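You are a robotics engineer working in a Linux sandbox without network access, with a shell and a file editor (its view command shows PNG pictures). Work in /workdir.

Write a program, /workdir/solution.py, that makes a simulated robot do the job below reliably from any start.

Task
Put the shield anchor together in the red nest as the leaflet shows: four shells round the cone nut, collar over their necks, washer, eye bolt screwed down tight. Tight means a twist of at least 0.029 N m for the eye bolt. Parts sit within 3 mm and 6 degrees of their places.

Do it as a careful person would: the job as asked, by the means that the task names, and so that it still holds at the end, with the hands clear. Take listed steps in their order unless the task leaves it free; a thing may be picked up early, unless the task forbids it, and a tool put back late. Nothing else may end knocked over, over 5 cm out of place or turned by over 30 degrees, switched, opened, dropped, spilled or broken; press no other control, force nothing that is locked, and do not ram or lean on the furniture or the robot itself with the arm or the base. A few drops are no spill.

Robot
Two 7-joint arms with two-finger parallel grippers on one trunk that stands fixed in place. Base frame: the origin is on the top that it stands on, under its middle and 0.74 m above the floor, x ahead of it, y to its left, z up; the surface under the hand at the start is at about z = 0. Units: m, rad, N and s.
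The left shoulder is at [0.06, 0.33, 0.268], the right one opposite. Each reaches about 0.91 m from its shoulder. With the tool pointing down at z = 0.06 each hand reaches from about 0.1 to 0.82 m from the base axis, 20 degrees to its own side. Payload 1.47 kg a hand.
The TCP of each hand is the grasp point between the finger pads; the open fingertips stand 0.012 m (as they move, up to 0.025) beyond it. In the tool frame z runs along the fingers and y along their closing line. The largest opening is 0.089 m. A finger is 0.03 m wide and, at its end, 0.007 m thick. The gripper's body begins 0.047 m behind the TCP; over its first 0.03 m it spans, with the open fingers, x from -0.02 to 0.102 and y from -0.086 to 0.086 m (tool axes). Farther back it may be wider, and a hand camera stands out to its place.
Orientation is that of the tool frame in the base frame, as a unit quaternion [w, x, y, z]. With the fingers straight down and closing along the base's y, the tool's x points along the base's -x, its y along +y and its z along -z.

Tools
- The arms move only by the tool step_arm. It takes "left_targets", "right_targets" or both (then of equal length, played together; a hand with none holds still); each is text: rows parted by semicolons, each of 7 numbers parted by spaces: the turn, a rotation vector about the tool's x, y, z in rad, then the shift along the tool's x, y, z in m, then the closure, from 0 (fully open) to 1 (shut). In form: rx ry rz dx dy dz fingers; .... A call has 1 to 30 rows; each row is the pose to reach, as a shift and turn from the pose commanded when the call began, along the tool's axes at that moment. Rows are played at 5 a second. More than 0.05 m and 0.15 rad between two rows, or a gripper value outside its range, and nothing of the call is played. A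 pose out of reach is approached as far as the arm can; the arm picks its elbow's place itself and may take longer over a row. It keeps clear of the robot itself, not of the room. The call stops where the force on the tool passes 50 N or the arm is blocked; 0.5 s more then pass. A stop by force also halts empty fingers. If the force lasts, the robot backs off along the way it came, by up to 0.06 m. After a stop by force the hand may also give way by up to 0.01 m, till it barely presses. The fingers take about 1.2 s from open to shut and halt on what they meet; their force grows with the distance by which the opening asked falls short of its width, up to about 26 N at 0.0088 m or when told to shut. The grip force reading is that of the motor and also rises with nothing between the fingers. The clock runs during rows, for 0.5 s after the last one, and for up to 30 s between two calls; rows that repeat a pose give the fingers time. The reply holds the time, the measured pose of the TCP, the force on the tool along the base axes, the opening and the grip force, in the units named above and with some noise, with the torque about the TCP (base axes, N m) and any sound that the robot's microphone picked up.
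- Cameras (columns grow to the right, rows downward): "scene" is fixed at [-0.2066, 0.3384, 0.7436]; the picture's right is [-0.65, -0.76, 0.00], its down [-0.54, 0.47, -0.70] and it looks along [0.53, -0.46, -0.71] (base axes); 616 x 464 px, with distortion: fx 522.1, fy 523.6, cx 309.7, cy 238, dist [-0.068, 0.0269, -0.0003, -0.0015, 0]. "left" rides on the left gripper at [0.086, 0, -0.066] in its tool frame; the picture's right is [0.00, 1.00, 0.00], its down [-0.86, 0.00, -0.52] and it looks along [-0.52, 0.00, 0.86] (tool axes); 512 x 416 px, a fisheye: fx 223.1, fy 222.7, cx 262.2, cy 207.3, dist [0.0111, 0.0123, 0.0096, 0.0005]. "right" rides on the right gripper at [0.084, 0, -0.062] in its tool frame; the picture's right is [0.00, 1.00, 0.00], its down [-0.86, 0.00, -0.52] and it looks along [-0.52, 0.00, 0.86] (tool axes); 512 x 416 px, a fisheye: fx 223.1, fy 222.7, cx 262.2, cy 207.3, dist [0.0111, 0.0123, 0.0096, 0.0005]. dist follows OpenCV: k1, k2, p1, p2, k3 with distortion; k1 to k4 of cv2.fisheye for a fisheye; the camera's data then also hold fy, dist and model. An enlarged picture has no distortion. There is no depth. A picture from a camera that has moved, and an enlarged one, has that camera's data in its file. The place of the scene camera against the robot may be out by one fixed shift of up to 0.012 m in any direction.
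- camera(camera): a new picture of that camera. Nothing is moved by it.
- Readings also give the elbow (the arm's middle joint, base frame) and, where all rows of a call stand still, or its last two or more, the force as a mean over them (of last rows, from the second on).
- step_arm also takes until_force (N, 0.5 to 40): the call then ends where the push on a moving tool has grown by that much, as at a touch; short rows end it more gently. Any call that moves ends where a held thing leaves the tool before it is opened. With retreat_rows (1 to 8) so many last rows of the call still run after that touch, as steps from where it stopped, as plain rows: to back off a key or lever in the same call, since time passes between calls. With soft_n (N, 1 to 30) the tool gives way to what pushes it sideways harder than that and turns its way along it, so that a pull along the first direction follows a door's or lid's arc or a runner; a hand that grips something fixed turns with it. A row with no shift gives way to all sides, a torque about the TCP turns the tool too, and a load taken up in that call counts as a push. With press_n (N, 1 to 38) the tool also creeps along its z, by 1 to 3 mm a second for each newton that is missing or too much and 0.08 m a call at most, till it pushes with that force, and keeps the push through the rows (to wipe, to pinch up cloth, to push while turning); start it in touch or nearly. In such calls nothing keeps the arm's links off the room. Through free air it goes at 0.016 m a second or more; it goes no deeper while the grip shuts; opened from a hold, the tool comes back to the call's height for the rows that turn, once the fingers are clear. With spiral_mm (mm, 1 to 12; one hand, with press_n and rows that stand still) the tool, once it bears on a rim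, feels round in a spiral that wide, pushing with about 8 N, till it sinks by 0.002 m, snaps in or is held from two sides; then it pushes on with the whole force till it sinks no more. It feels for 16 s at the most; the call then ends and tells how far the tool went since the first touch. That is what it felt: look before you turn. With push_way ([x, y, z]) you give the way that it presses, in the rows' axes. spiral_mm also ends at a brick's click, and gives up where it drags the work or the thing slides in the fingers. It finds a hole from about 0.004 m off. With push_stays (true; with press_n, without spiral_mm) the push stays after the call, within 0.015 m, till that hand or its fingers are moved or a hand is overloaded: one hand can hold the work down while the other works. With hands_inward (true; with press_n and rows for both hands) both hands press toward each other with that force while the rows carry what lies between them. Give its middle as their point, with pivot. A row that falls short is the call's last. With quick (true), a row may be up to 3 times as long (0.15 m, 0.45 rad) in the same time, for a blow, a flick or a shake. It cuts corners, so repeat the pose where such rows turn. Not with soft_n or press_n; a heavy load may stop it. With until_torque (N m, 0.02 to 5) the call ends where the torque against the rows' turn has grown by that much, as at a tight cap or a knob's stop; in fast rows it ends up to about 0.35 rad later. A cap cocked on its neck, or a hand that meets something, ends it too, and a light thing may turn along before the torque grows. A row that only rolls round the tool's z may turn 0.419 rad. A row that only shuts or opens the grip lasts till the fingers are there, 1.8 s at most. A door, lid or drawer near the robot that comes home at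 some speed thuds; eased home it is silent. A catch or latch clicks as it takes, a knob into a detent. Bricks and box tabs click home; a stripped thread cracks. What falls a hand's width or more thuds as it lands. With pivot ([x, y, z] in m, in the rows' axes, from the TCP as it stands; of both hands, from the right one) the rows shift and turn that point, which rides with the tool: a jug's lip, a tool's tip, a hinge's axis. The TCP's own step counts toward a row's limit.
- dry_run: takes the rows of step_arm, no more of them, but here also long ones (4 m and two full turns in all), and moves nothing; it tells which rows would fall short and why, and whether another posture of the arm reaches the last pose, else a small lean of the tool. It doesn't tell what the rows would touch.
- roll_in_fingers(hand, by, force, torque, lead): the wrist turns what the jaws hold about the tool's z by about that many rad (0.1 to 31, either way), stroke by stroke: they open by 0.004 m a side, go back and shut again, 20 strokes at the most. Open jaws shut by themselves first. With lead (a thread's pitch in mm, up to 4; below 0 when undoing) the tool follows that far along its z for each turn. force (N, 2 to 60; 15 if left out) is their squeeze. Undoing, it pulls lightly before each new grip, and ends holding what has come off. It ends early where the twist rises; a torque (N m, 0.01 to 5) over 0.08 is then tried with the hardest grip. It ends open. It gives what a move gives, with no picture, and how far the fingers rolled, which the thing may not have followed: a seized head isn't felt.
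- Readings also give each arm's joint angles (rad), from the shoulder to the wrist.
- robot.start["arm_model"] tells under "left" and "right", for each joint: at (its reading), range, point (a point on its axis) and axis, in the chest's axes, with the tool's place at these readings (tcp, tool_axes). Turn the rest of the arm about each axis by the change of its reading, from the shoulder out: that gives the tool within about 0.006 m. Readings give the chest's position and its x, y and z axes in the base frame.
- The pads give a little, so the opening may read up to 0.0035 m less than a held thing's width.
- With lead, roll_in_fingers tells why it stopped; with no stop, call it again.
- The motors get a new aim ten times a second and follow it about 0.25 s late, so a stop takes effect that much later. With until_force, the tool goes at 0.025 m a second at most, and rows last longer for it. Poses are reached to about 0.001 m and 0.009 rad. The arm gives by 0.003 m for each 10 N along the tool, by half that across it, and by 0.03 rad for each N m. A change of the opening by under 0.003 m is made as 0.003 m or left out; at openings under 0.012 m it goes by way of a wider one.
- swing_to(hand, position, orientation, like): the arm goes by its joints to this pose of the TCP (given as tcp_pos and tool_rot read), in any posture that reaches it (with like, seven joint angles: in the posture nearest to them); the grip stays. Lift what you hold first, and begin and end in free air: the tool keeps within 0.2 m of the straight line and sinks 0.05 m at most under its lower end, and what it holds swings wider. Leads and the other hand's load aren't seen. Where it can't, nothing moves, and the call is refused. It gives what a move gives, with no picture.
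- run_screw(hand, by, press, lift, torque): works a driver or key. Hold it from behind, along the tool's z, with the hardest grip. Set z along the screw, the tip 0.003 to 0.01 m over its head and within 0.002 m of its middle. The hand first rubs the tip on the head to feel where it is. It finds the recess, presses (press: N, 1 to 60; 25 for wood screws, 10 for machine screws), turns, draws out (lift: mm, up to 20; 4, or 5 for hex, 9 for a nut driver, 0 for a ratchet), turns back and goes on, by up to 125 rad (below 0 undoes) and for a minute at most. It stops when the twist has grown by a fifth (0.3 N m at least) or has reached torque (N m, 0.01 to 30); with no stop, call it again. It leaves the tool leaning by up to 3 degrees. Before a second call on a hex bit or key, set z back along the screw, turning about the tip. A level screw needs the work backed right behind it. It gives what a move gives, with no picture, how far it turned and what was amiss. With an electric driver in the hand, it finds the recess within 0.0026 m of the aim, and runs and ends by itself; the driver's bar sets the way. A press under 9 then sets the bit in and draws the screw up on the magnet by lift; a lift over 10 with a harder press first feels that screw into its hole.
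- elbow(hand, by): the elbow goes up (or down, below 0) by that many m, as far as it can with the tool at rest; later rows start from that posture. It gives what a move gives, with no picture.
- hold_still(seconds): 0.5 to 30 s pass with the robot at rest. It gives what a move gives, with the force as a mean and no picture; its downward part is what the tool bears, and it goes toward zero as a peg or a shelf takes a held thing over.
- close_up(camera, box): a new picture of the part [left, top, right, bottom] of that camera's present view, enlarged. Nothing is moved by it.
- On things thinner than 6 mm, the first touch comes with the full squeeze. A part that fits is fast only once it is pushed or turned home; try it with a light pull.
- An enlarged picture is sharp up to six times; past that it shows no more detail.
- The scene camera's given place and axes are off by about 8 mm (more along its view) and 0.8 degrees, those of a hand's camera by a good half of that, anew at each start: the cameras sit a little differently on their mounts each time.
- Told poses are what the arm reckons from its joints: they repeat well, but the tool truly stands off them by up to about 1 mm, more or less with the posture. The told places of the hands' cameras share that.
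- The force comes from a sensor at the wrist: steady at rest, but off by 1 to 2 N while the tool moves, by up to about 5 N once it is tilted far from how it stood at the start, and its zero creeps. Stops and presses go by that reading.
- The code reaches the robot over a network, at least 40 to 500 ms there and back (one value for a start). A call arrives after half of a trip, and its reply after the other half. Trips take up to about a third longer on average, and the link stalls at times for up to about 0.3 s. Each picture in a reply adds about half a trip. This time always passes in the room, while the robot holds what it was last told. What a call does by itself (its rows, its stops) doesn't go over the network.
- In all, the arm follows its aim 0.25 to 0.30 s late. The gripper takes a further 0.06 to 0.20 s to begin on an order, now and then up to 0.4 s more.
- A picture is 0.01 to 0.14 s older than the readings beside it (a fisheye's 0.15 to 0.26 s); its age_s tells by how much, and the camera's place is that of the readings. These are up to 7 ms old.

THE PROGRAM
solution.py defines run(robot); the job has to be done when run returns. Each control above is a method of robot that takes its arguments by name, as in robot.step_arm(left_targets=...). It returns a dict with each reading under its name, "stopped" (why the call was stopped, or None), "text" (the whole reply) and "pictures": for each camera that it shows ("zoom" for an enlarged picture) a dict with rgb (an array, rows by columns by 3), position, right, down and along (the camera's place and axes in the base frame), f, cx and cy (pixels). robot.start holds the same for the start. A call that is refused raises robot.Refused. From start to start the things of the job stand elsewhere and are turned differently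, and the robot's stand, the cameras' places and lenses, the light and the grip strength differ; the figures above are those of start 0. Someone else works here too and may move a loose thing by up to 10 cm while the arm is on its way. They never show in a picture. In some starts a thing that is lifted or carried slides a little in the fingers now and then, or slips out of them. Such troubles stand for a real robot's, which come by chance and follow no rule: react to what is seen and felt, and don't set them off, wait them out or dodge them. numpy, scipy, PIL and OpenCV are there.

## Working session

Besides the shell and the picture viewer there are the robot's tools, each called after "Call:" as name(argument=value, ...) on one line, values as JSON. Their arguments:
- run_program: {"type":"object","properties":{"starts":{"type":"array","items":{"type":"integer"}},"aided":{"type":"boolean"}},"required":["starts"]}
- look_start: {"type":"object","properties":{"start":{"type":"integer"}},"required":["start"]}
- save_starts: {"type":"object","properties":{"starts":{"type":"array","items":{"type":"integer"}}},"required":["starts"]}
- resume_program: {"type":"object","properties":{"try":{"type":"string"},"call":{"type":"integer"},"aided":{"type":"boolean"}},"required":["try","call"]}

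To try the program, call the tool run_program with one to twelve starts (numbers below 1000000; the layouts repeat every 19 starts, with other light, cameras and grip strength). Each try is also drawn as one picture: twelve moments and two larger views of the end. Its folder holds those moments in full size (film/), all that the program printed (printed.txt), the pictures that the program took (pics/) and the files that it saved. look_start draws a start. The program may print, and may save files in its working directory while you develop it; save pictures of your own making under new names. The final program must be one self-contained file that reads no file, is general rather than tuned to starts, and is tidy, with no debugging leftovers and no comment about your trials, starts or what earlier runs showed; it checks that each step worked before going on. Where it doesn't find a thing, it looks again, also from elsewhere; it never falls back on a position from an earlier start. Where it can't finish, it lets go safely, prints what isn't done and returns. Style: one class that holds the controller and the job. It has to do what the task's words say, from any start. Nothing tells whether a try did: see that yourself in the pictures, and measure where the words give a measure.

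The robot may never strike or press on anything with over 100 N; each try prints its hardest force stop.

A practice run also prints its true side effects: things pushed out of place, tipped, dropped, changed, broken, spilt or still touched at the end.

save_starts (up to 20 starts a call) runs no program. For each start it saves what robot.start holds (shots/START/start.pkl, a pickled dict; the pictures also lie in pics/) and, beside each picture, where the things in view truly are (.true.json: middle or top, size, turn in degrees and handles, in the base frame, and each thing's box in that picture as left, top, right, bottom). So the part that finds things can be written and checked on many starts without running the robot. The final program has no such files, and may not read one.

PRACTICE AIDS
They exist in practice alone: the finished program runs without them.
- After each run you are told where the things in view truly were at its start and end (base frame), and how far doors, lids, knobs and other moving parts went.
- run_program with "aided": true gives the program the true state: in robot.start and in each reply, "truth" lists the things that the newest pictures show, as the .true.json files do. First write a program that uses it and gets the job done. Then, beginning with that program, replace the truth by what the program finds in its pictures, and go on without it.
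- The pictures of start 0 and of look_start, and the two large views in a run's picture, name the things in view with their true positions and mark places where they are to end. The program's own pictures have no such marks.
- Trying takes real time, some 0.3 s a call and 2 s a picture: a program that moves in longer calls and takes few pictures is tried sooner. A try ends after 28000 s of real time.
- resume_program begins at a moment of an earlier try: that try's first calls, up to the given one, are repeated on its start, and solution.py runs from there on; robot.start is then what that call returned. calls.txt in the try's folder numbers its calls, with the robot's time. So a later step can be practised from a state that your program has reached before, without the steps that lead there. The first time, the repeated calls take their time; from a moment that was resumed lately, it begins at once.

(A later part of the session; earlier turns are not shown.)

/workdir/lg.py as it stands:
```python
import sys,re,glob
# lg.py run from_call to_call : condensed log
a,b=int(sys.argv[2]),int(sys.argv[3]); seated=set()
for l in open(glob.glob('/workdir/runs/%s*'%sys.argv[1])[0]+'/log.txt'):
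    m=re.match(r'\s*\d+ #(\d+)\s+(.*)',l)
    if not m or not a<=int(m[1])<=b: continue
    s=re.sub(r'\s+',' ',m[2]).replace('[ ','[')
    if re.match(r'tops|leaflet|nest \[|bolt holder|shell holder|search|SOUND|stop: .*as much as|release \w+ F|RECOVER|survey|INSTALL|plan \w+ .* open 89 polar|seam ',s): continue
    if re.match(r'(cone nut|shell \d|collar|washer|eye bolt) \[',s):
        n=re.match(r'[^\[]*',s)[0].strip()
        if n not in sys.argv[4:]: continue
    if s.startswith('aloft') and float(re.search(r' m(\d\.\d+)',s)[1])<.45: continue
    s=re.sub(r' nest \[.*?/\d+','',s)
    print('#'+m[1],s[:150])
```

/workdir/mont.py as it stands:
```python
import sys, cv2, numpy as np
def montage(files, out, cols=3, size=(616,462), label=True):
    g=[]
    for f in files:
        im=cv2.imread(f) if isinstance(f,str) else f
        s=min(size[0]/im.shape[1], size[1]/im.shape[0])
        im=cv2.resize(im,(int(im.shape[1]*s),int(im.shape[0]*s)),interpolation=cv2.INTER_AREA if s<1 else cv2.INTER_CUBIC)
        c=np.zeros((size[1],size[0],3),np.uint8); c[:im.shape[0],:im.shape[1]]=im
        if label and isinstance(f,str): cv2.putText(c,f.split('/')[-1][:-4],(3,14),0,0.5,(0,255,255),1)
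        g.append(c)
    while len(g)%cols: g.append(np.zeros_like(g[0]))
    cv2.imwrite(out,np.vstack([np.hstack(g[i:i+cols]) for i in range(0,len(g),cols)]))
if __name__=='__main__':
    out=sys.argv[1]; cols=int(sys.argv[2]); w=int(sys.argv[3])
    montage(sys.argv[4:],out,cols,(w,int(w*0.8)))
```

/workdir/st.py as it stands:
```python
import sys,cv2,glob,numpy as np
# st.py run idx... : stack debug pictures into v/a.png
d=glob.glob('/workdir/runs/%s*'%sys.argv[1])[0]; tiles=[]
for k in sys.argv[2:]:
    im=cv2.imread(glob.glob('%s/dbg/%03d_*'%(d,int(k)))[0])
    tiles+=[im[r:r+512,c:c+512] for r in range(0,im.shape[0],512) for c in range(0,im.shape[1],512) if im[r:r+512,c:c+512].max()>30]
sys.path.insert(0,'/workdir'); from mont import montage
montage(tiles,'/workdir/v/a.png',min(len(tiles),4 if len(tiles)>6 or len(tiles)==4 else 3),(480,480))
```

View /workdir/v/a.png

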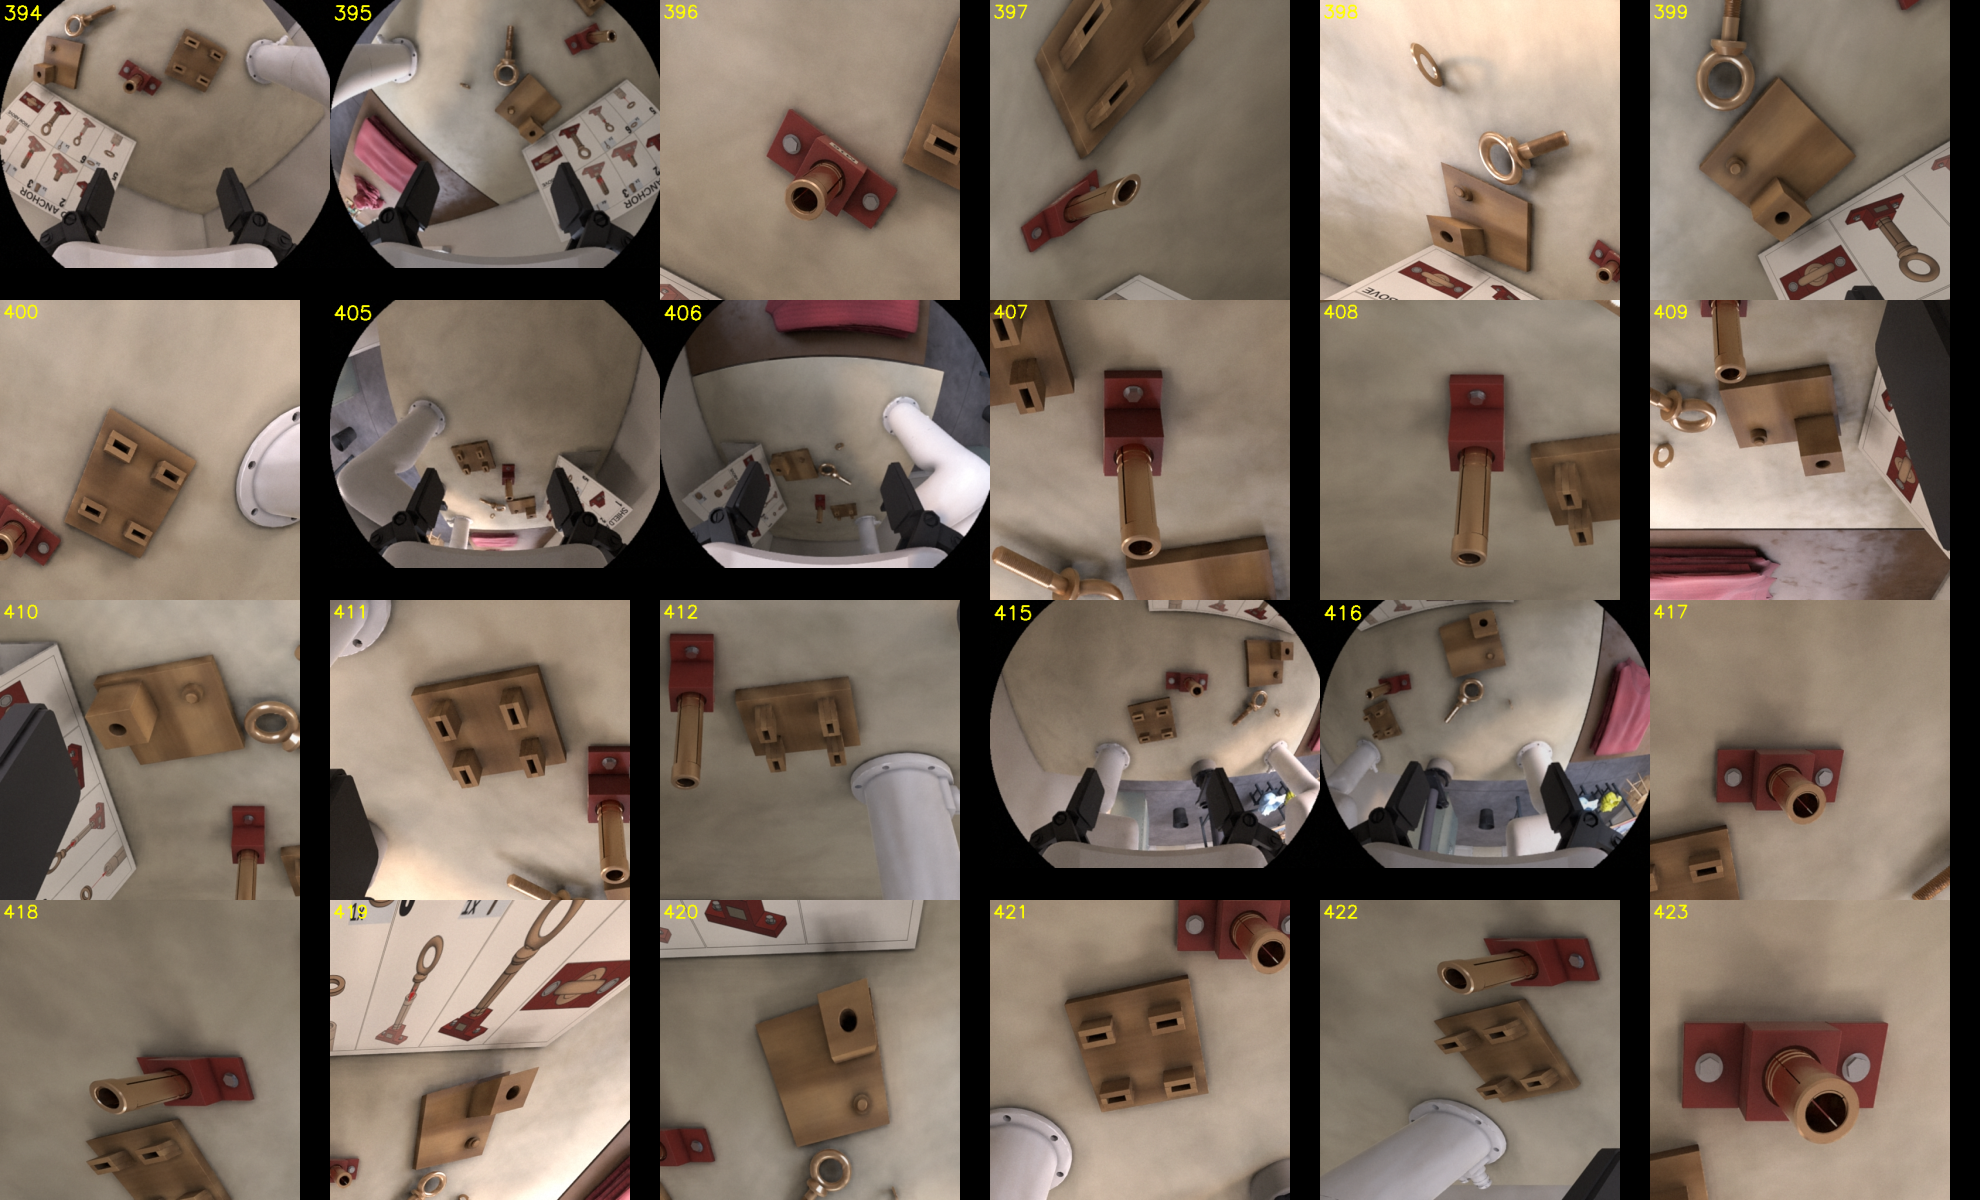

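```bash
cd /workdir && for s in 100 116 103 114 107 115 117 112 102 113; do echo == $s; grep -h "sight collar\|sight washer\|release\|touched\|TROUBLE\|took collar\|took washer" runs/029_start$s/log.txt | awk '/took collar/{f=1} /eye bolt/{f=0} f' | awk '{$1="";print}' | sed 's/tilt([^)]*) hd[-0-9]* m\([0-9.]*\)\/[0-9]* slid/m\1 slid/; s/ hd[-0-9]*//g' | cut -c1-175 | head -$([ $s = 100 ] && echo 30 || echo 24); done
```

```text
== 100
 #288 took collar top right w26.3
 #296 sight collar [311.1 -2.8 128.2] tilt(2.2 -1.5 +1) m0.70/189 nest [314.2 -4.8 0.1] m0.82 slid [ 2.1 -3.5 -2.1 -2.3 -1. -2.9] [30]
 #300 touched; to go [-1. -1.8 -9.6] tcp z 136.2
 #304 sight collar [312. -4.6 129.5] tilt(0.8 -0.7 +1) m0.62/203 nest [314. -4.8 0.1] m0.80 slid [ 1.3 -1.4 -1.3 -1.1 -0.7 0.5] [31]
 #308 touched; to go [-0. -1.1 -8.1] tcp z 136.1
 #312 sight collar [315.2 -4.3 128.9] tilt(-1.8 0.4 +1) m0.53/212 nest [314.6 -4.4 0.2] m0.79 slid [-0.8 -0. -1.8 1.5 1.2 -0.6] [32]
 #316 touched; to go [-0.4 -0.6 -6. ] tcp z 135.8
 #317 TROUBLE in put_in : the collar does not go in
 #325 sight collar [318. -4. 136.4] tilt(2.9 0.7 +1) m0.79/184 nest [314. -4.7 0.2] m0.82 slid [-1.8 2.6 5.4 -2.4 -1.8 1. ] [33]
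 #329 touched; to go [ -1.5 -0.8 -10.9] tcp z 135.3
 #333 sight collar [312.9 -5.3 132.7] tilt(0.5 0.5 +1) m0.81/201 nest [314.3 -5. 0.1] m0.82 slid [-0. 0.4 1.9 0.1 -0.4 -1.7] [34]
 #337 touched; to go [ -1. -1.4 -12. ] tcp z 134.5
 #341 sight collar [314.2 -4.8 130.7] tilt(-0.1 -0.3 +1) m0.81/209 nest [314.3 -4.7 0.2] m0.83 slid [ 0.2 -0.1 -0.1 -0. -0. -0.5] [35]
 #345 release right [315.5 -3.6 99.3] tilt(-0.1 -0.3 +1) m0.81/209 F [ 0.7 -0.8 3.9]
 #350 sight collar [314.8 -4.3 100. ] tilt(0.7 0.4 +1) m0.79/454 nest [313.8 -4.8 0.4] tilt(0.1 -0.1 +1) m0.79/489 [36]
 #370 took washer top right w28.8
 #377 sight washer [311.9 -3.2 135.6] tilt(2.5 -1.3 +1) m0.88/121 nest [314.4 -4.7 0.2] m0.81 slid [-0.3 -2.4 -1.4 -2.7 0.6 -1.4] [39]
 #381 release right [315. -4.3 109.6] tilt(0.0 -0.0 +1) m0.88/121 F [ 0.6 -0.1 0.7]
 #386 sight washer [317.3 -5.3 111.4] tilt(-0.2 0.1 +1) m0.90/334 nest [314.3 -4.5 0. ] tilt(0.0 0.0 +1) m0.82/505 [40]
 #386 TROUBLE in put_in : the washer does not sit right
 #386 release right F [0.7 0. 0.6]
 #396 sight washer [317.9 -5.8 111.4] tilt(-0.2 -0.4 +1) m0.83/237 nest [314.9 -5.3 0.1] tilt(0.1 0.0 +1) m0.80/393 [41]
 #415 took washer top left w27.7
 #422 sight washer [314.1 -5. 138.3] tilt(0.0 0.2 +1) m0.90/110 nest [315. -3.8 0. ] m0.80 slid [-1.3 -0.9 1.8 -0.3 -0.1 -0.7] [44]
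 #426 release left [315.8 -3.1 110.2] tilt(-0.1 -0.1 +1) m0.90/110 F [ 0.4 -0.6 0.5]
 #431 sight washer [316.4 -2.8 111.2] tilt(-0.6 -0.5 +1) m0.85/308 nest [314.7 -3.9 0.1] tilt(0.1 0.0 +1) m0.81/463 [45]
 #449 touched; to go [-0.2 0.5 -2. ] tcp z 38.8
 #477 release right [ 362.6 -108.9 221.4] tilt(-3.8 6.9 +1) m0.69/0 F [ 1.6 -2.6 4.4]
 #496 release left [314.5 -4.5 127.3] tilt(-0.1 -0.2 +1) m0.82/395 F [0.6 0.8 1.3]
 #616 TROUBLE in seam_turn : the seams between the shells are not to be seen
== 116
 #262 took collar top left w26.4
 #269 sight collar [314.4 42.2 130.9] tilt(0.3 0.4 +1) m0.83/148 nest [315.8 43.8 0.5] m0.76 slid [-1.7 0.8 0.5 0.3 0.2 0.6] [28]
 #273 touched; to go [ -0.7 0.6 -11.7] tcp z 136.0
 #277 sight collar [314.6 43.1 131.1] tilt(2.3 1.6 +1) m0.81/149 nest [315.8 43.8 0.7] m0.76 slid [-0.4 0.4 -0. 2.5 2.2 0.8] [29]
 #281 touched; to go [ -0.7 -0.1 -10.1] tcp z 134.7
 #285 sight collar [314.6 44.2 131.3] tilt(0.4 -0.2 +1) m0.86/153 nest [315.7 44.4 0.5] m0.70 slid [ 0.3 -0.2 -0. -0.2 0.2 1.8] [30]
 #289 touched; to go [ -0.2 0.9 -10.9] tcp z 135.3
 #290 TROUBLE in put_in : the collar does not go in
 #298 sight collar [315.9 43.2 130.9] tilt(0.9 0.8 +1) m0.79/177 nest [315.5 43.6 0.4] m0.78 slid [-0.2 -0.5 0.1 0.5 1.1 -0.7] [31]
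 #302 release left [315.7 43.9 99.4] tilt(0.2 -0.2 +1) m0.79/177 F [-0.3 0.6 3.8]
 #307 sight collar [315.8 43.8 100.2] tilt(0.7 -0.5 +1) m0.82/438 nest [315.7 43.4 0.3] tilt(0.0 -0.2 +1) m0.74/466 [32]
 #327 took washer top right w27.6
 #334 sight washer [314.8 43.9 133.6] tilt(3.3 -0.6 +1) m0.73/119 nest [316.7 44.1 -0. ] m0.79 slid [ 1.9 -1.5 -2.2 -2.7 -2. -1.2] [35]
 #338 release right [317.8 44.1 108.9] tilt(-0.3 -0.0 +1) m0.73/119 F [0.2 0.9 0.2]
 #343 sight washer [320.7 44.3 111.6] tilt(-0.5 -0.0 +1) m0.85/330 nest [316.7 44.1 -0. ] tilt(0.1 -0.2 +1) m0.78/468 [36]
 #343 TROUBLE in put_in : the washer does not sit right
 #343 release right F [ 0.2 0.5 -0.1]
 #354 sight washer [319.4 45.3 111.4] tilt(-0.2 -0.8 +1) m0.74/235 nest [315.5 44.8 0. ] tilt(0.1 -0.2 +1) m0.80/375 [37]
 #373 took washer top left w29.6
 #380 sight washer [316.9 43.6 137.9] tilt(-0.6 0.1 +1) m0.84/146 nest [315.4 43.7 0.1] m0.80 slid [ 0.4 1.6 1.1 0.5 0.3 -1.3] [40]
 #384 release left [316.4 43.1 111.8] tilt(0.0 -0.2 +1) m0.84/146 F [-0.6 0.9 4.1]
 #389 sight washer [316.1 44.4 111.7] tilt(-0.9 0.3 +1) m0.74/301 nest [315.6 44.1 0. ] tilt(0.1 -0.2 +1) m0.79/443 [41]
 #431 release right [313.8 -56. 223.3] tilt(0.3 -1.5 +1) m0.66/0 F [-0.5 0.6 -3.7]
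 #448 release left [316.3 43.5 128.4] tilt(-0.1 -0.2 +1) m0.82/363 F [-1. 0.9 3.2]
== 103
 #367 took collar top right w26.0
 #375 sight collar [315.1 95.4 130.8] tilt(-1.6 -0.3 +1) m0.73/188 nest [316.2 94. 0.2] m0.83 slid [ 0.2 1.1 -0.5 -0.5 1.1 -0.4] [45]
 #379 release right [317.1 94.5 98.8] tilt(0.2 0.0 +1) m0.73/188 F [ 0.5 -0.9 3.5]
 #384 sight collar [317.6 94.2 99.5] tilt(0.3 0.1 +1) m0.82/381 nest [316.9 94.1 0.2] tilt(-0.0 -0.1 +1) m0.83/411 [46]
 #406 took washer top left w28.8
 #414 sight washer [314.9 92.7 138.1] tilt(1.2 0.5 +1) m0.86/114 nest [315.1 94.5 0.1] m0.81 slid [-1.8 2.1 1.6 1. 0.5 -0.1] [49]
 #418 release left [316.9 95.2 110. ] tilt(0.1 -0.1 +1) m0.86/114 F [-0.4 0. 1.4]
 #423 sight washer [318. 96.1 111.2] tilt(-0.8 -0.1 +1) m0.72/335 nest [315. 95. -0.3] tilt(0.0 -0.1 +1) m0.70/461 [50]
 #423 TROUBLE in put_in : the washer does not sit right
 #423 release left F [-0.2 0.7 -0.6]
 #434 sight washer [318.2 96. 110.8] tilt(-0.4 -0.3 +1) m0.75/255 nest [315.5 94.5 -0.3] tilt(0.0 -0.2 +1) m0.75/376 [51]
 #454 took washer top right w27.6
 #461 sight washer [314.5 94.5 136. ] tilt(0.5 -0.6 +1) m0.85/117 nest [316. 94.4 -0. ] m0.83 slid [-1.6 1.1 -0.2 0.9 -0.2 -0.9] [54]
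 #465 release right [316.5 93.9 110.2] tilt(-0.1 0.1 +1) m0.85/117 F [0.4 0. 0.1]
 #470 sight washer [318.6 93.4 111.5] tilt(-0.1 -0.5 +1) m0.82/316 nest [315.9 93.9 -0.3] tilt(0.0 -0.2 +1) m0.76/437 [55]
 #470 TROUBLE in put_in : the washer does not sit right
 #470 release right F [ 0.3 -0.1 0. ]
 #481 sight washer [318. 94. 110.8] tilt(-0.2 -0.4 +1) m0.82/247 nest [315.5 94.7 -0.4] tilt(0.0 -0.2 +1) m0.79/355 [56]
 #521 release left [369.8 -65.7 221.2] tilt(-0.2 -0.4 +1) m0.67/0 F [-0.2 -0.4 -4.4]
 #539 release right [316.1 94.9 127.3] tilt(-0.2 0.2 +1) m0.76/352 F [ 0.3 -1.6 2.2]
 #651 release left F [ 0.5 0.3 -1.6]
 #652 release left F [ 0.4 0.3 -1.7]
== 114
 #1139 took collar top right w26.4
 #1146 sight collar [263.7 -5.1 130.7] tilt(0.2 -0.0 +1) m0.77/175 nest [266.4 -5.4 0.2] m0.77 slid [-1.4 1.4 -0.3 0. 0.3 -0.1] [105]
 #1150 touched; to go [ -0.4 0.2 -11.5] tcp z 137.6
 #1154 sight collar [265.7 -6.3 131.5] tilt(1.2 0.9 +1) m0.79/164 nest [266.2 -5.1 0.1] m0.78 slid [ 0.4 0.2 0.6 -0.1 1.1 -0.7] [106]
 #1158 touched; to go [ -0.9 -0.1 -12.3] tcp z 137.7
 #1162 sight collar [264.5 -6.5 130.4] tilt(0.1 0.9 +1) m0.77/173 nest [266.2 -5.4 0.4] m0.76 slid [-0.3 -0.2 -0.2 -0.3 0.5 -1.1] [107]
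 #1166 touched; to go [ -0.8 -0.3 -11.7] tcp z 137.6
 #1167 TROUBLE in put_in : the collar does not go in
 #1175 sight collar [265.6 -6.4 130.9] tilt(0.7 0.4 +1) m0.84/198 nest [266.2 -4.8 0.4] m0.78 slid [-0.4 0.1 0.3 0.4 0.8 -0.5] [108]
 #1179 touched; to go [ -0.9 -0.1 -12. ] tcp z 137.6
 #1183 sight collar [264.6 -6.1 130.4] tilt(0.7 0.2 +1) m0.81/203 nest [265.9 -4.7 0.3] m0.76 slid [ 0.1 0.1 -0.3 0.6 0.4 1.4] [109]
 #1186 touched; to go [ -0.5 0.2 -11.8] tcp z 137.7
 #1190 sight collar [264.1 -7. 130.4] tilt(1.5 0.2 +1) m0.82/201 nest [265.2 -5.6 0.3] m0.75 slid [-0.9 0.5 -0.4 1.1 1. 0.4] [110]
 #1194 touched; to go [ -0.6 -0.2 -11.3] tcp z 137.6
 #1195 TROUBLE in put_in : the collar does not go in
 #1203 sight collar [265.8 -6. 130.7] tilt(0.8 -1.1 +1) m0.82/154 nest [266. -5.7 0.3] m0.78 slid [ 0.4 0.4 0.1 1.4 1. -0.3] [111]
 #1207 touched; to go [ -0.5 -0. -11.2] tcp z 137.5
 #1211 sight collar [264.6 -7.2 130.5] tilt(0.3 -0.1 +1) m0.85/151 nest [265.8 -5.5 0.4] m0.76 slid [ 0. 0.2 0. -0. 0.2 -0.2] [112]
 #1215 touched; to go [ -0.9 -0.1 -11. ] tcp z 137.3
 #1219 sight collar [264.8 -7.6 130.9] tilt(0.3 0.4 +1) m0.83/157 nest [266.6 -5. 0.5] m0.76 slid [-0.5 -0.7 -0.2 -0.3 0.4 -1.9] [113]
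 #1223 touched; to go [-0.6 -0.4 -9.4] tcp z 136.0
 #1224 TROUBLE in put_in : the collar does not go in
 #1229 touched; to go [-0.2 -0.3 -3.6] tcp z 30.1
 #1229 release right [350.7 -0.9 1.5] tilt(-0.8 3.8 +1) m0.83/157 F [-0.2 0.2 0.3]
== 107
 #265 took collar top left w26.3
 #272 sight collar [264.2 45.9 130.4] tilt(-0.0 -0.2 +1) m0.81/145 nest [266.2 46.4 0.1] m0.80 slid [ 1. -0.1 -0.2 0. -0.3 1.7] [28]
 #276 release left [267.2 46.7 99.6] tilt(-0.4 -0.2 +1) m0.81/145 F [-0.2 -0.3 3.1]
 #281 sight collar [266.5 46.2 99.4] tilt(0.9 0.0 +1) m0.83/333 nest [266. 46.6 0. ] tilt(0.1 0.0 +1) m0.76/407 [29]
 #298 took washer top right w27.7
 #305 sight washer [268. 47.3 137.8] tilt(0.5 -0.9 +1) m0.86/123 nest [264.8 46.5 0.1] m0.83 slid [-0.3 1.7 2.6 -0.4 1.2 0.2] [32]
 #309 release right [265.1 46.9 110.9] tilt(0.1 0.1 +1) m0.86/123 F [-0.8 0. 3. ]
 #314 sight washer [265.2 46.4 111.4] tilt(-0.5 -0.2 +1) m0.85/325 nest [264.5 46.5 0.3] tilt(0.2 -0.0 +1) m0.81/494 [33]
 #356 release left [367.5 -67.8 220. ] tilt(-0.5 -8.1 +1) m0.63/0 F [ 0.5 1.2 -2.9]
 #374 release right [264.2 46.9 128.1] tilt(0.0 0.1 +1) m0.79/375 F [-0.4 -0.3 0.6]
 #497 release right F [-0.1 0.6 0.1]
 #498 release right F [0. 0.8 0.1]
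== 115
 #265 took collar top left w26.4
 #273 sight collar [313.1 -4.5 129. ] tilt(0.3 -0.4 +1) m0.80/197 nest [313.2 -3.1 -0.5] m0.78 slid [ 1.7 0.3 -0.6 0.2 -0.7 -5. ] [27]
 #277 release left [313.8 -3.8 99.1] tilt(-0.2 0.3 +1) m0.80/197 F [-0.3 0.8 3.4]
 #282 sight collar [313.8 -3.2 99.2] tilt(0.6 0.2 +1) m0.83/463 nest [313.4 -3. -0.6] tilt(0.2 -0.0 +1) m0.81/519 [28]
 #302 took washer top left w30.0
 #309 sight washer [314.4 -1.1 135.4] tilt(-0.0 -0.0 +1) m0.95/103 nest [313.5 -3.2 -0.6] m0.80 slid [-0.5 1.6 -0.3 0.1 -0.1 -0.7] [31]
 #311 release left [314.2 -3.5 109.8] tilt(-0.0 0.1 +1) m0.95/103 F [-0.2 0.3 2.4]
 #316 sight washer [314.8 -2.9 110.7] tilt(-0.4 -0.9 +1) m0.83/323 nest [313.2 -3.1 -0.6] tilt(0.3 -0.0 +1) m0.81/456 [32]
 #357 release left [313.3 112.5 222.1] tilt(-1.0 -0.2 +1) m0.77/0 F [-1.4 -0.3 -4.2]
 #373 release right [314.5 -5.2 127.5] tilt(0.0 0.2 +1) m0.80/365 F [-0.4 -1.2 4.3]
 #492 release right F [0.1 0.2 0.3]
 #493 release right F [0.1 0.2 0.3]
== 117
 #260 took collar top left w26.5
 #268 sight collar [312.4 45.2 130.1] tilt(0.9 0.5 +1) m0.88/161 nest [313. 45.5 0.3] m0.72 slid [ 0.9 1.3 -0.2 1. -0.3 -1. ] [28]
 #272 release left [313.7 44.7 100. ] tilt(0.1 0.3 +1) m0.88/161 F [0.8 0.6 5.4]
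 #277 sight collar [313.2 45. 99.9] tilt(-0.7 -0.5 +1) m0.70/418 nest [312.5 45.6 0.5] tilt(0.4 -0.3 +1) m0.72/442 [29]
 #297 took washer top left w30.0
 #304 sight washer [312.9 44. 134.8] tilt(0.9 0.1 +1) m0.90/124 nest [313.3 45.8 0.4] m0.77 slid [-1.1 -0.8 -1.3 -0.2 0.6 1.6] [32]
 #308 release left [313.8 45.1 110.1] tilt(0.4 -0.1 +1) m0.90/124 F [0.9 0. 0.5]
 #313 sight washer [314.6 45.4 111.3] tilt(-0.3 -0.4 +1) m0.80/314 nest [313.2 45.8 0.2] tilt(0.4 -0.2 +1) m0.75/457 [33]
 #354 release right [313.3 -55.4 222.6] tilt(-0.1 -0.3 +1) m0.67/0 F [-0.6 0.1 -3.4]
 #372 release left [312.5 46.1 127.3] tilt(0.2 -0.1 +1) m0.77/374 F [1.5 0. 0.8]
 #496 release left F [1.2 0. 0.4]
 #497 release left F [ 1. -0.4 0.6]
== 112
 #317 took collar top right w26.4
 #327 TROUBLE in choose : no hand has a clear way there
 #337 TROUBLE in choose : no hand has a clear way there
 #341 touched; to go [-0.8 -0.1 -2.9] tcp z 26.7
 #341 release right [400.9 50. -0.1] tilt(-0.1 0.3 +1) m0.79/0 F [-0.2 0.6 0.7]
 #407 took collar top left w26.0
 #414 sight collar [264.4 148.4 130.5] tilt(0.8 0.1 +1) m0.86/154 nest [264. 146.7 -0.3] m0.82 slid [ 2. -0.1 0.5 1. 0.1 -0.8] [36]
 #418 touched; to go [-0.2 1.2 -8.9] tcp z 132.5
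 #422 sight collar [262.7 146.1 131.1] tilt(9.9 6.0 +1) m0.83/156 nest [264.3 146.9 -0.2] m0.79 slid [-0.2 0.4 1. 10.1 6. 1.4] [37]
 #426 release left [264.3 146.2 100.1] tilt(-0.3 -0.1 +1) m0.83/156 F [ 0.1 -0.8 4.5]
 #431 sight collar [263.8 146.4 99.5] tilt(0.1 0.0 +1) m0.82/455 nest [263.6 146.8 -0.3] tilt(0.1 -0.1 +1) m0.73/575 [38]
 #447 took washer top left w29.7
 #454 sight washer [262.3 149. 136.8] tilt(0.8 -0.4 +1) m0.98/104 nest [264.2 146.5 -0.1] m0.85 slid [-0.9 1.2 -0.3 -0. 0.6 -1.2] [41]
 #458 release left [263.5 146.1 110.4] tilt(-0.3 -0.1 +1) m0.98/104 F [ 0.2 -0.5 1. ]
 #463 sight washer [264.5 146.5 110.9] tilt(-0.5 -0.7 +1) m0.83/323 nest [264.1 146.5 -0.4] tilt(0.1 -0.1 +1) m0.83/476 [42]
 #505 release right [314.9 61.2 230.1] tilt(3.2 -8.9 +1) m0.60/0 F [-0.7 3.7 -1. ]
 #523 release left [264.6 146.4 127.6] tilt(0.2 -0.1 +1) m0.82/364 F [-0.2 0.1 3. ]
 #665 release right F [-0.4 0.2 -0.3]
 #666 release right F [-0.5 0.1 -0.4]
== 102
 #266 took collar top right w26.4
 #281 TROUBLE in travel : the right hand fell short of its goal
 #295 TROUBLE in travel : the right hand fell short of its goal
 #306 TROUBLE in travel : the right hand fell short of its goal
 #312 touched; to go [ 0.6 -0.1 -2.3] tcp z 27.1
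 #312 release right [245.6 101.7 -0.7] tilt(0.0 0.1 +1) m0.78/0 F [0.2 0. 0. ]
 #381 took collar top right w26.4
 #389 sight collar [315.7 94.9 131.3] tilt(0.1 -0.1 +1) m0.77/253 nest [315.8 93.8 -0.4] m0.76 slid [-0.8 1. 1. -0.1 -0.2 -0.9] [35]
 #393 release right [316.5 95. 99.9] tilt(0.1 0.0 +1) m0.77/253 F [-0.1 -1.1 5.3]
 #398 sight collar [316.5 94.7 100. ] tilt(-0.0 0.7 +1) m0.76/417 nest [315.8 94.1 -0.5] tilt(0.0 0.1 +1) m0.75/448 [36]
 #420 took washer top left w29.9
 #427 sight washer [315.6 95.2 135.4] tilt(0.5 0.1 +1) m0.97/115 nest [314.5 95.7 -0.2] m0.79 slid [-0.6 -0.1 -0.3 -0.3 0.3 -0.9] [39]
 #431 release left [315.4 95.4 109.9] tilt(0.0 -0.2 +1) m0.97/115 F [-0.2 0.5 2.8]
 #436 sight washer [316.5 96. 111.7] tilt(-1.2 -0.6 +1) m0.84/323 nest [314.6 95.7 -0.1] tilt(0.1 0.0 +1) m0.78/461 [40]
 #478 release left [369.2 -65.8 222.8] tilt(0.6 -0.1 +1) m0.63/0 F [-2. -4. -6.6]
 #496 release right [316.6 93.7 127.5] tilt(0.1 0.1 +1) m0.72/335 F [-0.4 0.3 1. ]
 #631 release left F [ 0.9 0.4 -0.2]
 #632 release left F [ 0.8 0.1 -0.2]
== 113
 #333 took collar top left w26.2
 #340 sight collar [167.6 -6.3 130.8] tilt(0.8 0.1 +1) m0.79/198 nest [167. -6. 0.4] m0.81 slid [ 0.5 -1. 0.2 0.1 0.8 1.4] [32]
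 #344 release left [167.3 -7.1 99.8] tilt(0.0 0.0 +1) m0.79/198 F [-0.4 0.8 5.2]
 #349 sight collar [167.4 -6.4 99.8] tilt(0.8 -0.2 +1) m0.77/411 nest [167. -5.6 0.2] tilt(0.1 -0.1 +1) m0.81/458 [33]
 #350 TROUBLE in play : the left arm was stopped: stopped in row 12 (left hand): the arm was blocked (forearm on something outside); the commanded pose is now the measured one
 #418 took washer top left w29.0
 #425 sight washer [168. -6.8 137. ] tilt(-1.9 -1.1 +1) m0.95/230 nest [164.9 -5. 0.4] m0.82 slid [ 0.3 -0.6 0.1 2. 0.5 0.3] [38]
 #429 release left [166.1 -6.1 111.1] tilt(-0.2 -0.0 +1) m0.95/230 F [-0.2 0.2 3.7]
 #434 sight washer [166.3 -5.7 112.4] tilt(0.4 0.8 +1) m0.82/309 nest [164.9 -4.9 0.6] tilt(0.0 -0.1 +1) m0.76/398 [39]
 #480 release right [ 264.4 -114.8 221.7] tilt(-2.7 7.3 +1) m0.63/0 F [-0.3 -0.5 -3.6]
```

```bash
cd /workdir && python st.py 029_start100 30 31 33 35
```

```text
(no output)
```

View /workdir/v/a.png

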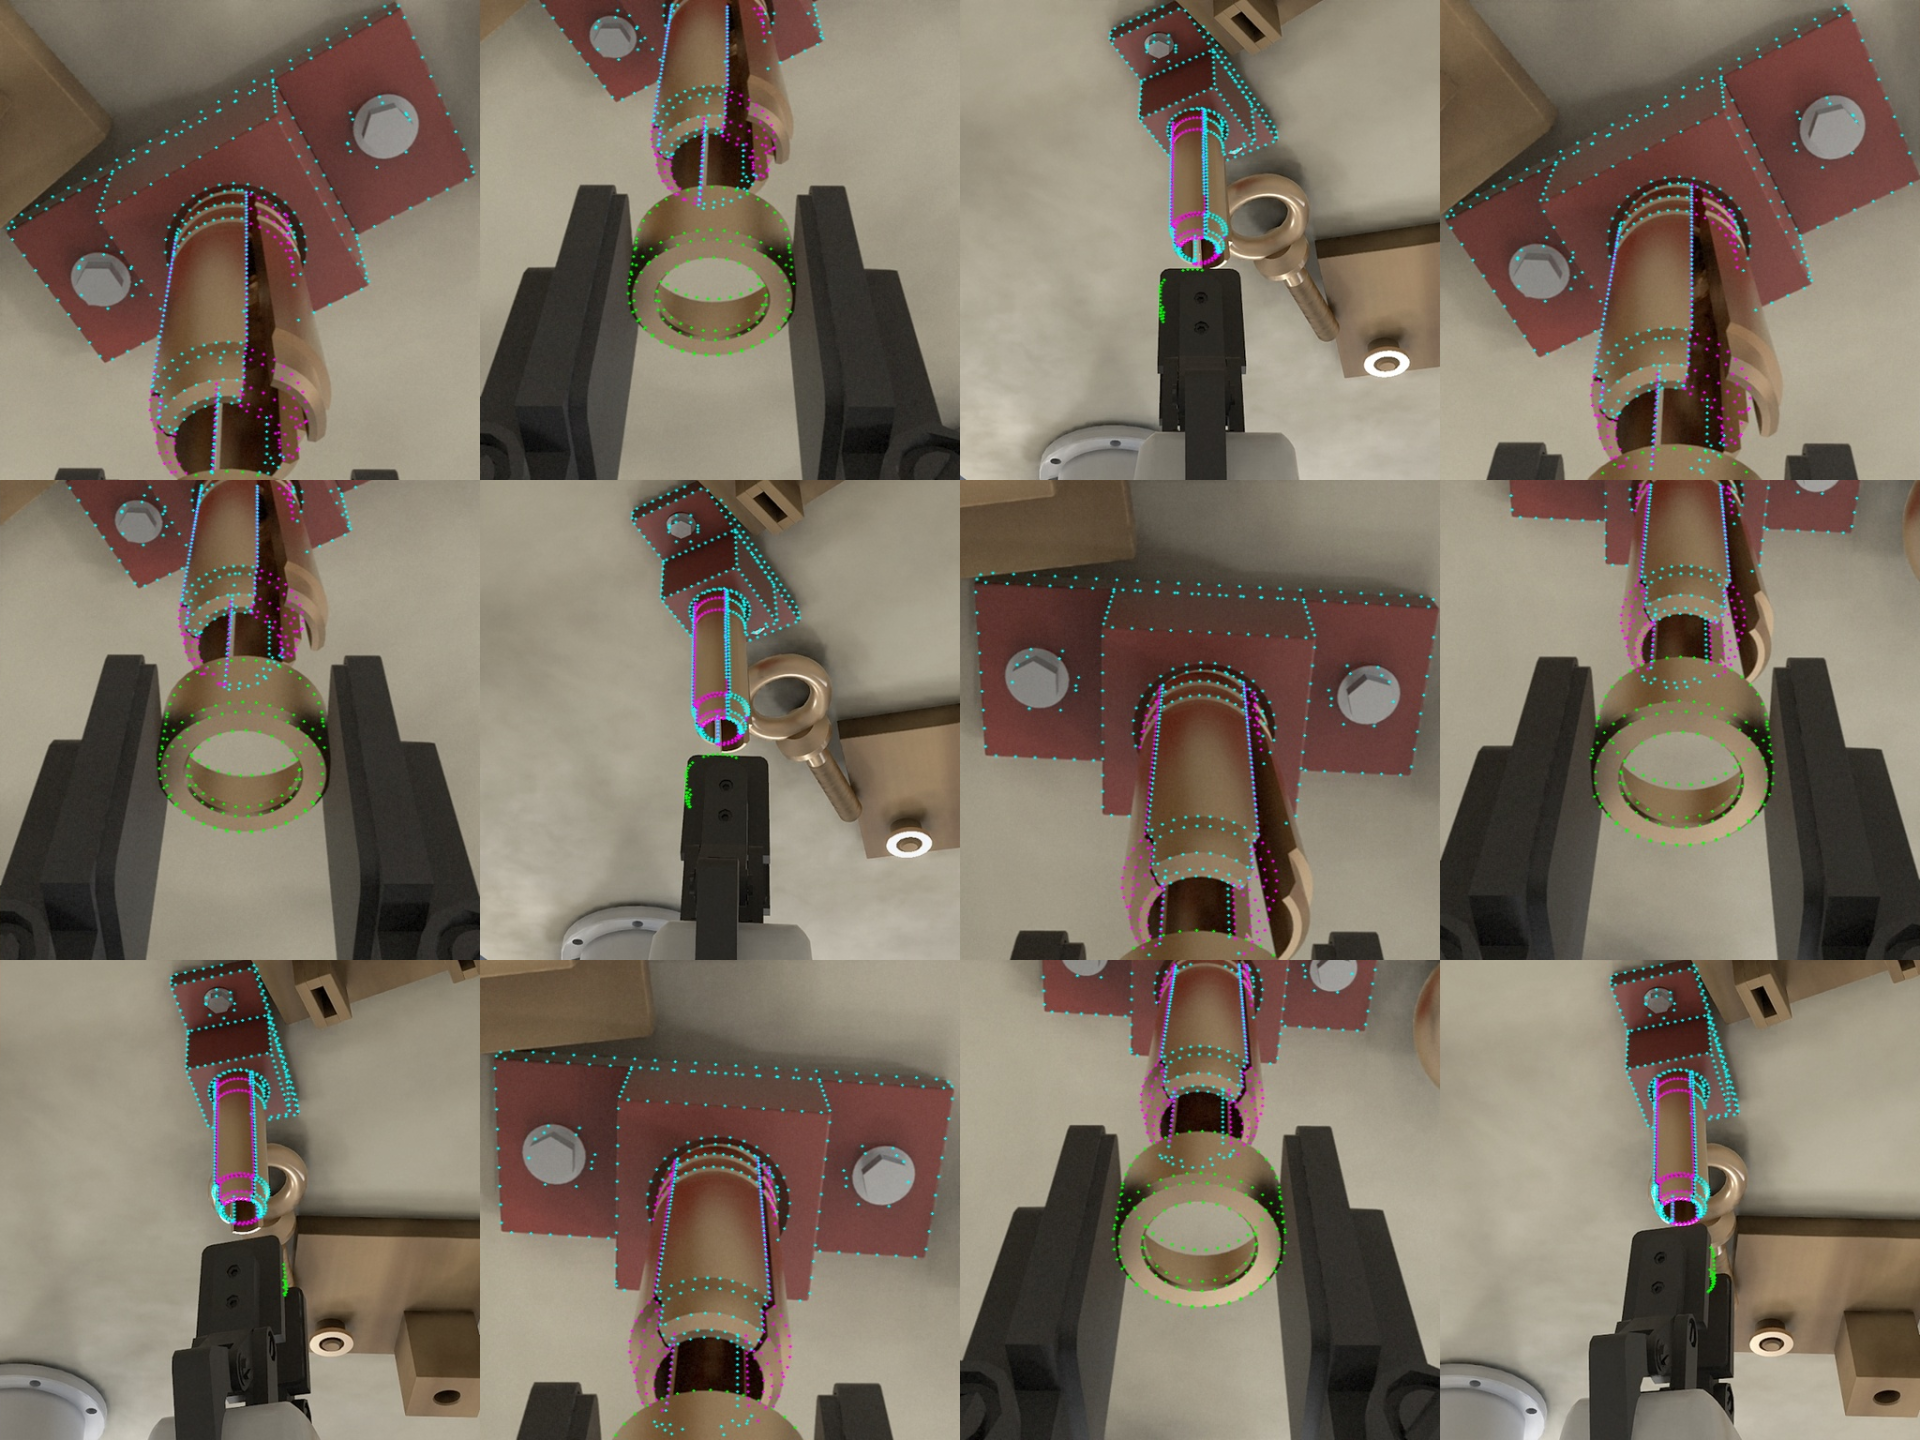

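```bash
cd /workdir && python - <<'E'
import cv2,glob
from mont import montage
t=[]
for run,ks in (('100',(23,26,27)),('114',(105,107,111)),('116',(28,30,31)),('112',(36,))):
    for k in ks:
        im=cv2.imread(glob.glob('runs/029_start%s/dbg/%03d_*'%(run,k))[0])
        for c in (0,512):
            x=im[:512,c:c+512].copy(); cv2.putText(x,'%s %d'%(run,k),(5,30),0,1,(0,255,255),2); t.append(x)
montage(t,'v/a.png',6,(330,330))
E
python lg.py 029_start114 1224 1400 2>/dev/null | grep -v "^#[0-9]* dry" | cut -c1-140 | head -20
```

```text
#1224 TROUBLE in put_in : the collar does not go in 
#1224 PUT DOWN
#1226 plan right cost 1.12 gap 18.6 elbow 307 fold 2.42 wrist 0.51 open 0 polar [439.3 48.7 29.5 -90. 9.2 0. ]
#1229 touched; to go [-0.2 -0.3 -3.6] tcp z 30.1
#1229 release right [350.7 -0.9 1.5] tilt(-0.8 3.8 +1) hd0 m0.83/157 F [-0.2 0.2 0.3]
#1274 aloft WASHER bolt holder 5 [190. -176.5 23.7] tilt(0.5 0.9 +1) hd-23 m0.78/576 [116]
#1274 aloft BOLT nest 6 [340.4 -60.6 16.4] tilt(-58.8 -30.7 +0) hd-149 m0.56/979 [117]
#1274 aloft BOLT bolt holder 5 [340.4 -60. 15.8] tilt(-59.0 -30.5 +0) hd-149 m0.71/849 [118]
#1277 plan left cost 0.48 gap 16.6 elbow 310 fold 2.49 wrist 0.78 open 41 top polar [437.5 -48.5 29.9 2.6 -0.3 9.1]
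#1280 locate collar [350.9 -2.3 0.2] tilt(0.5 -0.2 +1) hd-1 m0.79/165 [119]
#1281 plan left cost 0.39 gap 16.4 elbow 275 fold 2.20 wrist 0.79 open 41 top polar [438.1 -48.8 30. 3.1 -0.7 9.6]
#1288 locate collar [352.5 -1.8 0.1] tilt(0.3 0.1 +1) hd-0 m0.85/162 [120]
#1295 took collar top left w26.4
#1296 plan left cost 0.22 gap 30.0 elbow 301 fold 2.42 wrist 0.86 open 0 polar [393.9 -59.1 127.8 74.2 -8.8 2.5]
#1302 sight collar [264.1 -8.1 130.1] tilt(0.6 0.5 +1) hd56 m0.82/185 slid [-2.4 0.6 -0.1 0.2 0.6 -3.7] [121]
#1304 touched; to go [0.3 0.4 -11.7] tcp z 137.5
#1308 sight collar [264.9 -5.6 131.2] tilt(1.1 1.0 +1) hd59 m0.80/179 slid [0.1 -0.4 0.3 0.3 1.4 -1. ] [122]
#1312 release left [266.2 -7.2 99.8] tilt(0.0 0.0 +1) hd60 m0.80/179 F [-0.3 0.2 2.7]
#1317 sight collar [265.6 -7.4 99.7] tilt(0.6 -1.0 +1) hd61 m0.83/402 [123]
#1320 plan left cost 0.63 gap 9.2 elbow 318 fold 2.49 wrist 0.74 open 45 top polar [523. -75.6 45.4 22.7 -0. -0. ]
```

View /workdir/v/a.png

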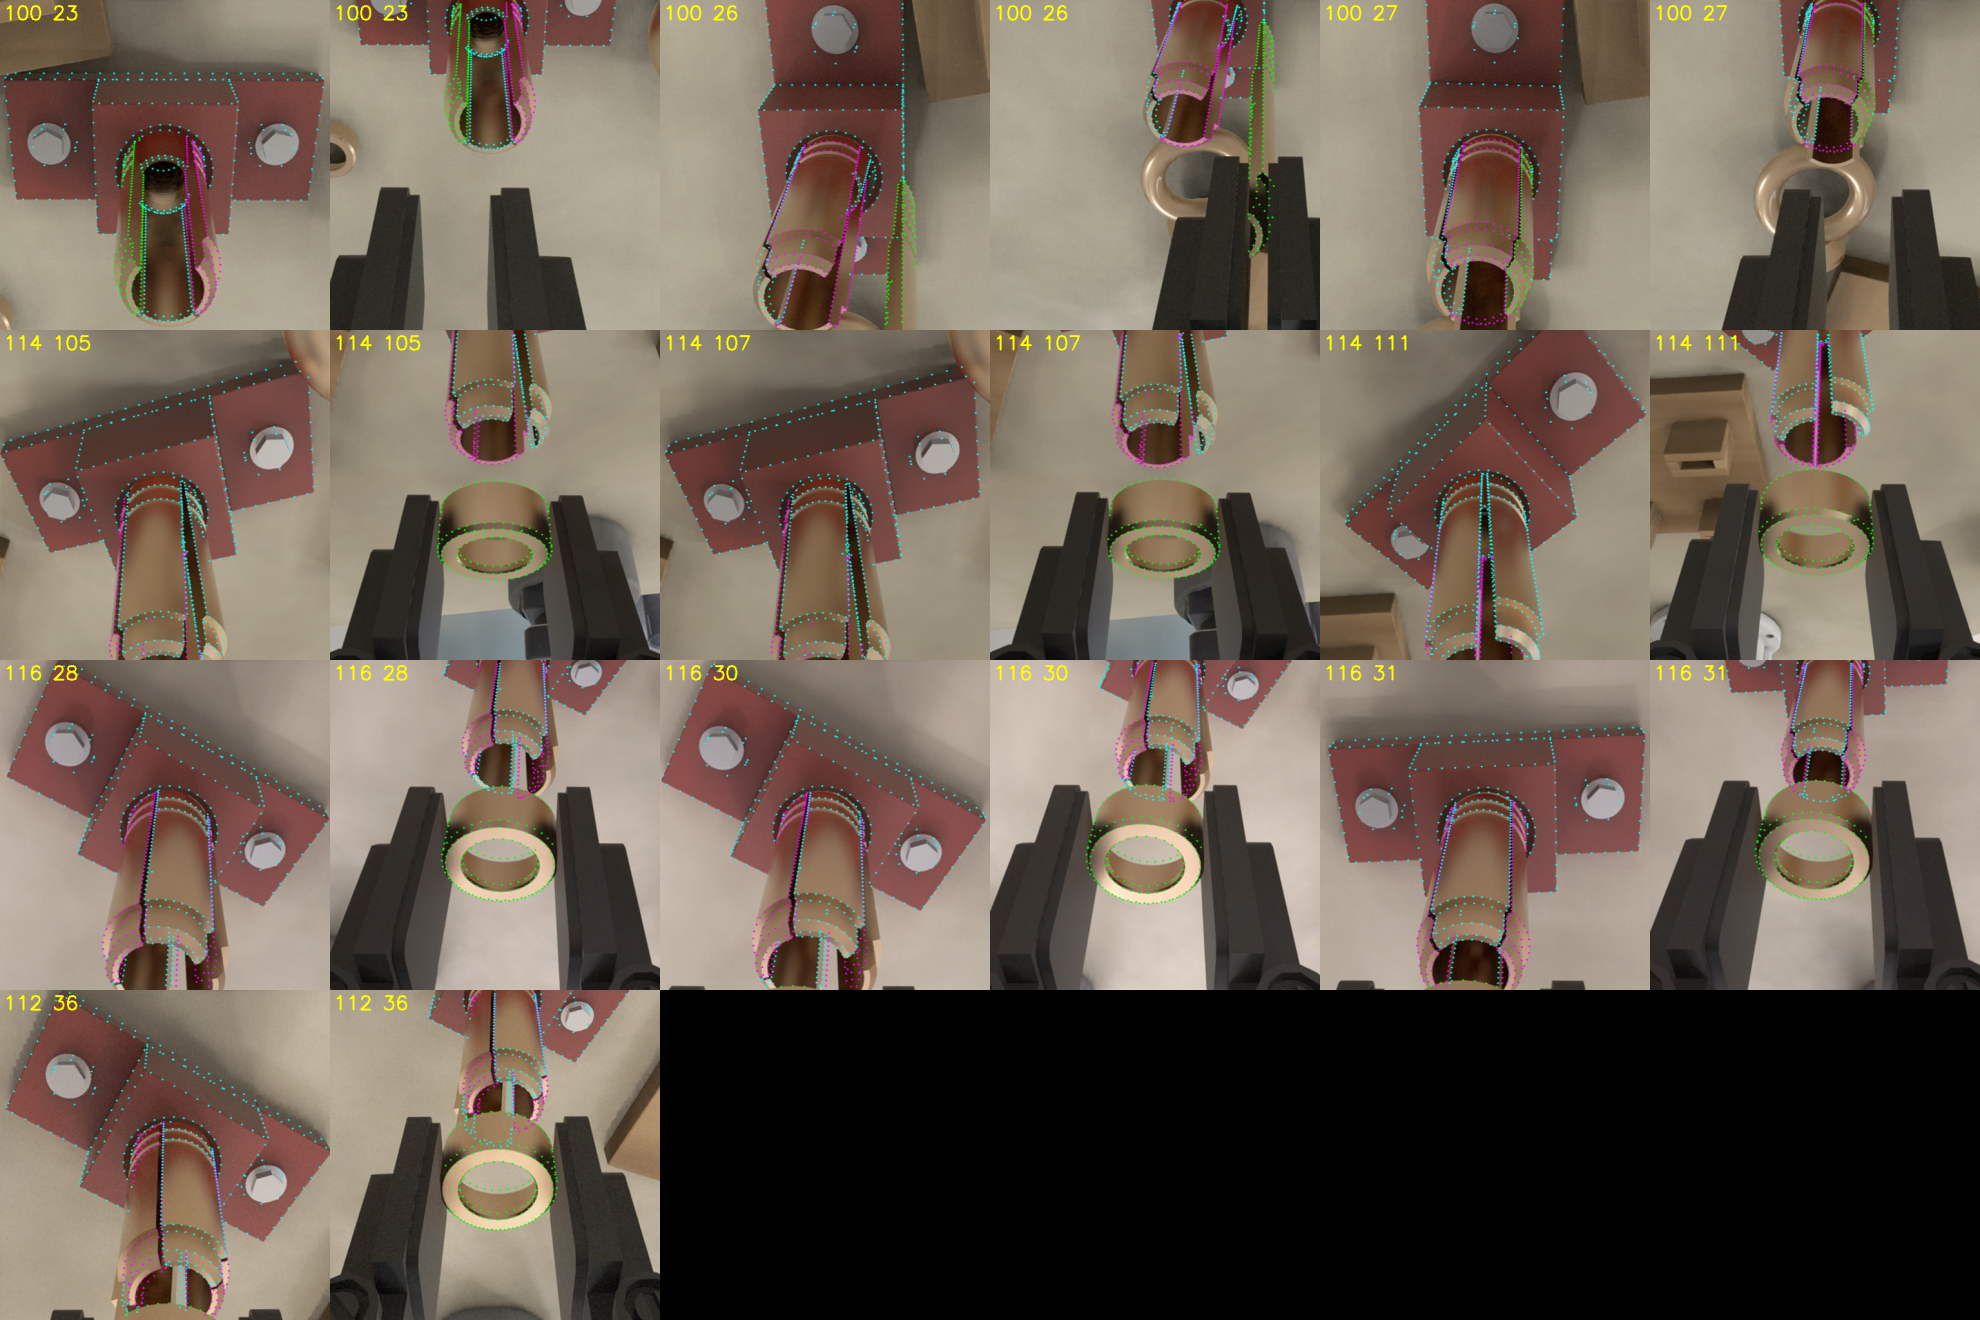

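```bash
cd /workdir && python - <<'E'
import cv2,glob
from mont import montage
t=[]
for run,ks in (('100',(39,)),('116',(35,)),('103',(49,54))):
    for k in ks:
        im=cv2.imread(glob.glob('runs/029_start%s/dbg/%03d_*'%(run,k))[0])
        for c in (512,1024):
            x=im[:512,c:c+512].copy(); cv2.putText(x,'%s %d'%(run,k),(5,30),0,1,(0,255,255),2); t.append(x)
montage(t,'v/a.png',4,(500,500))
E
```

```text
(no output)
```

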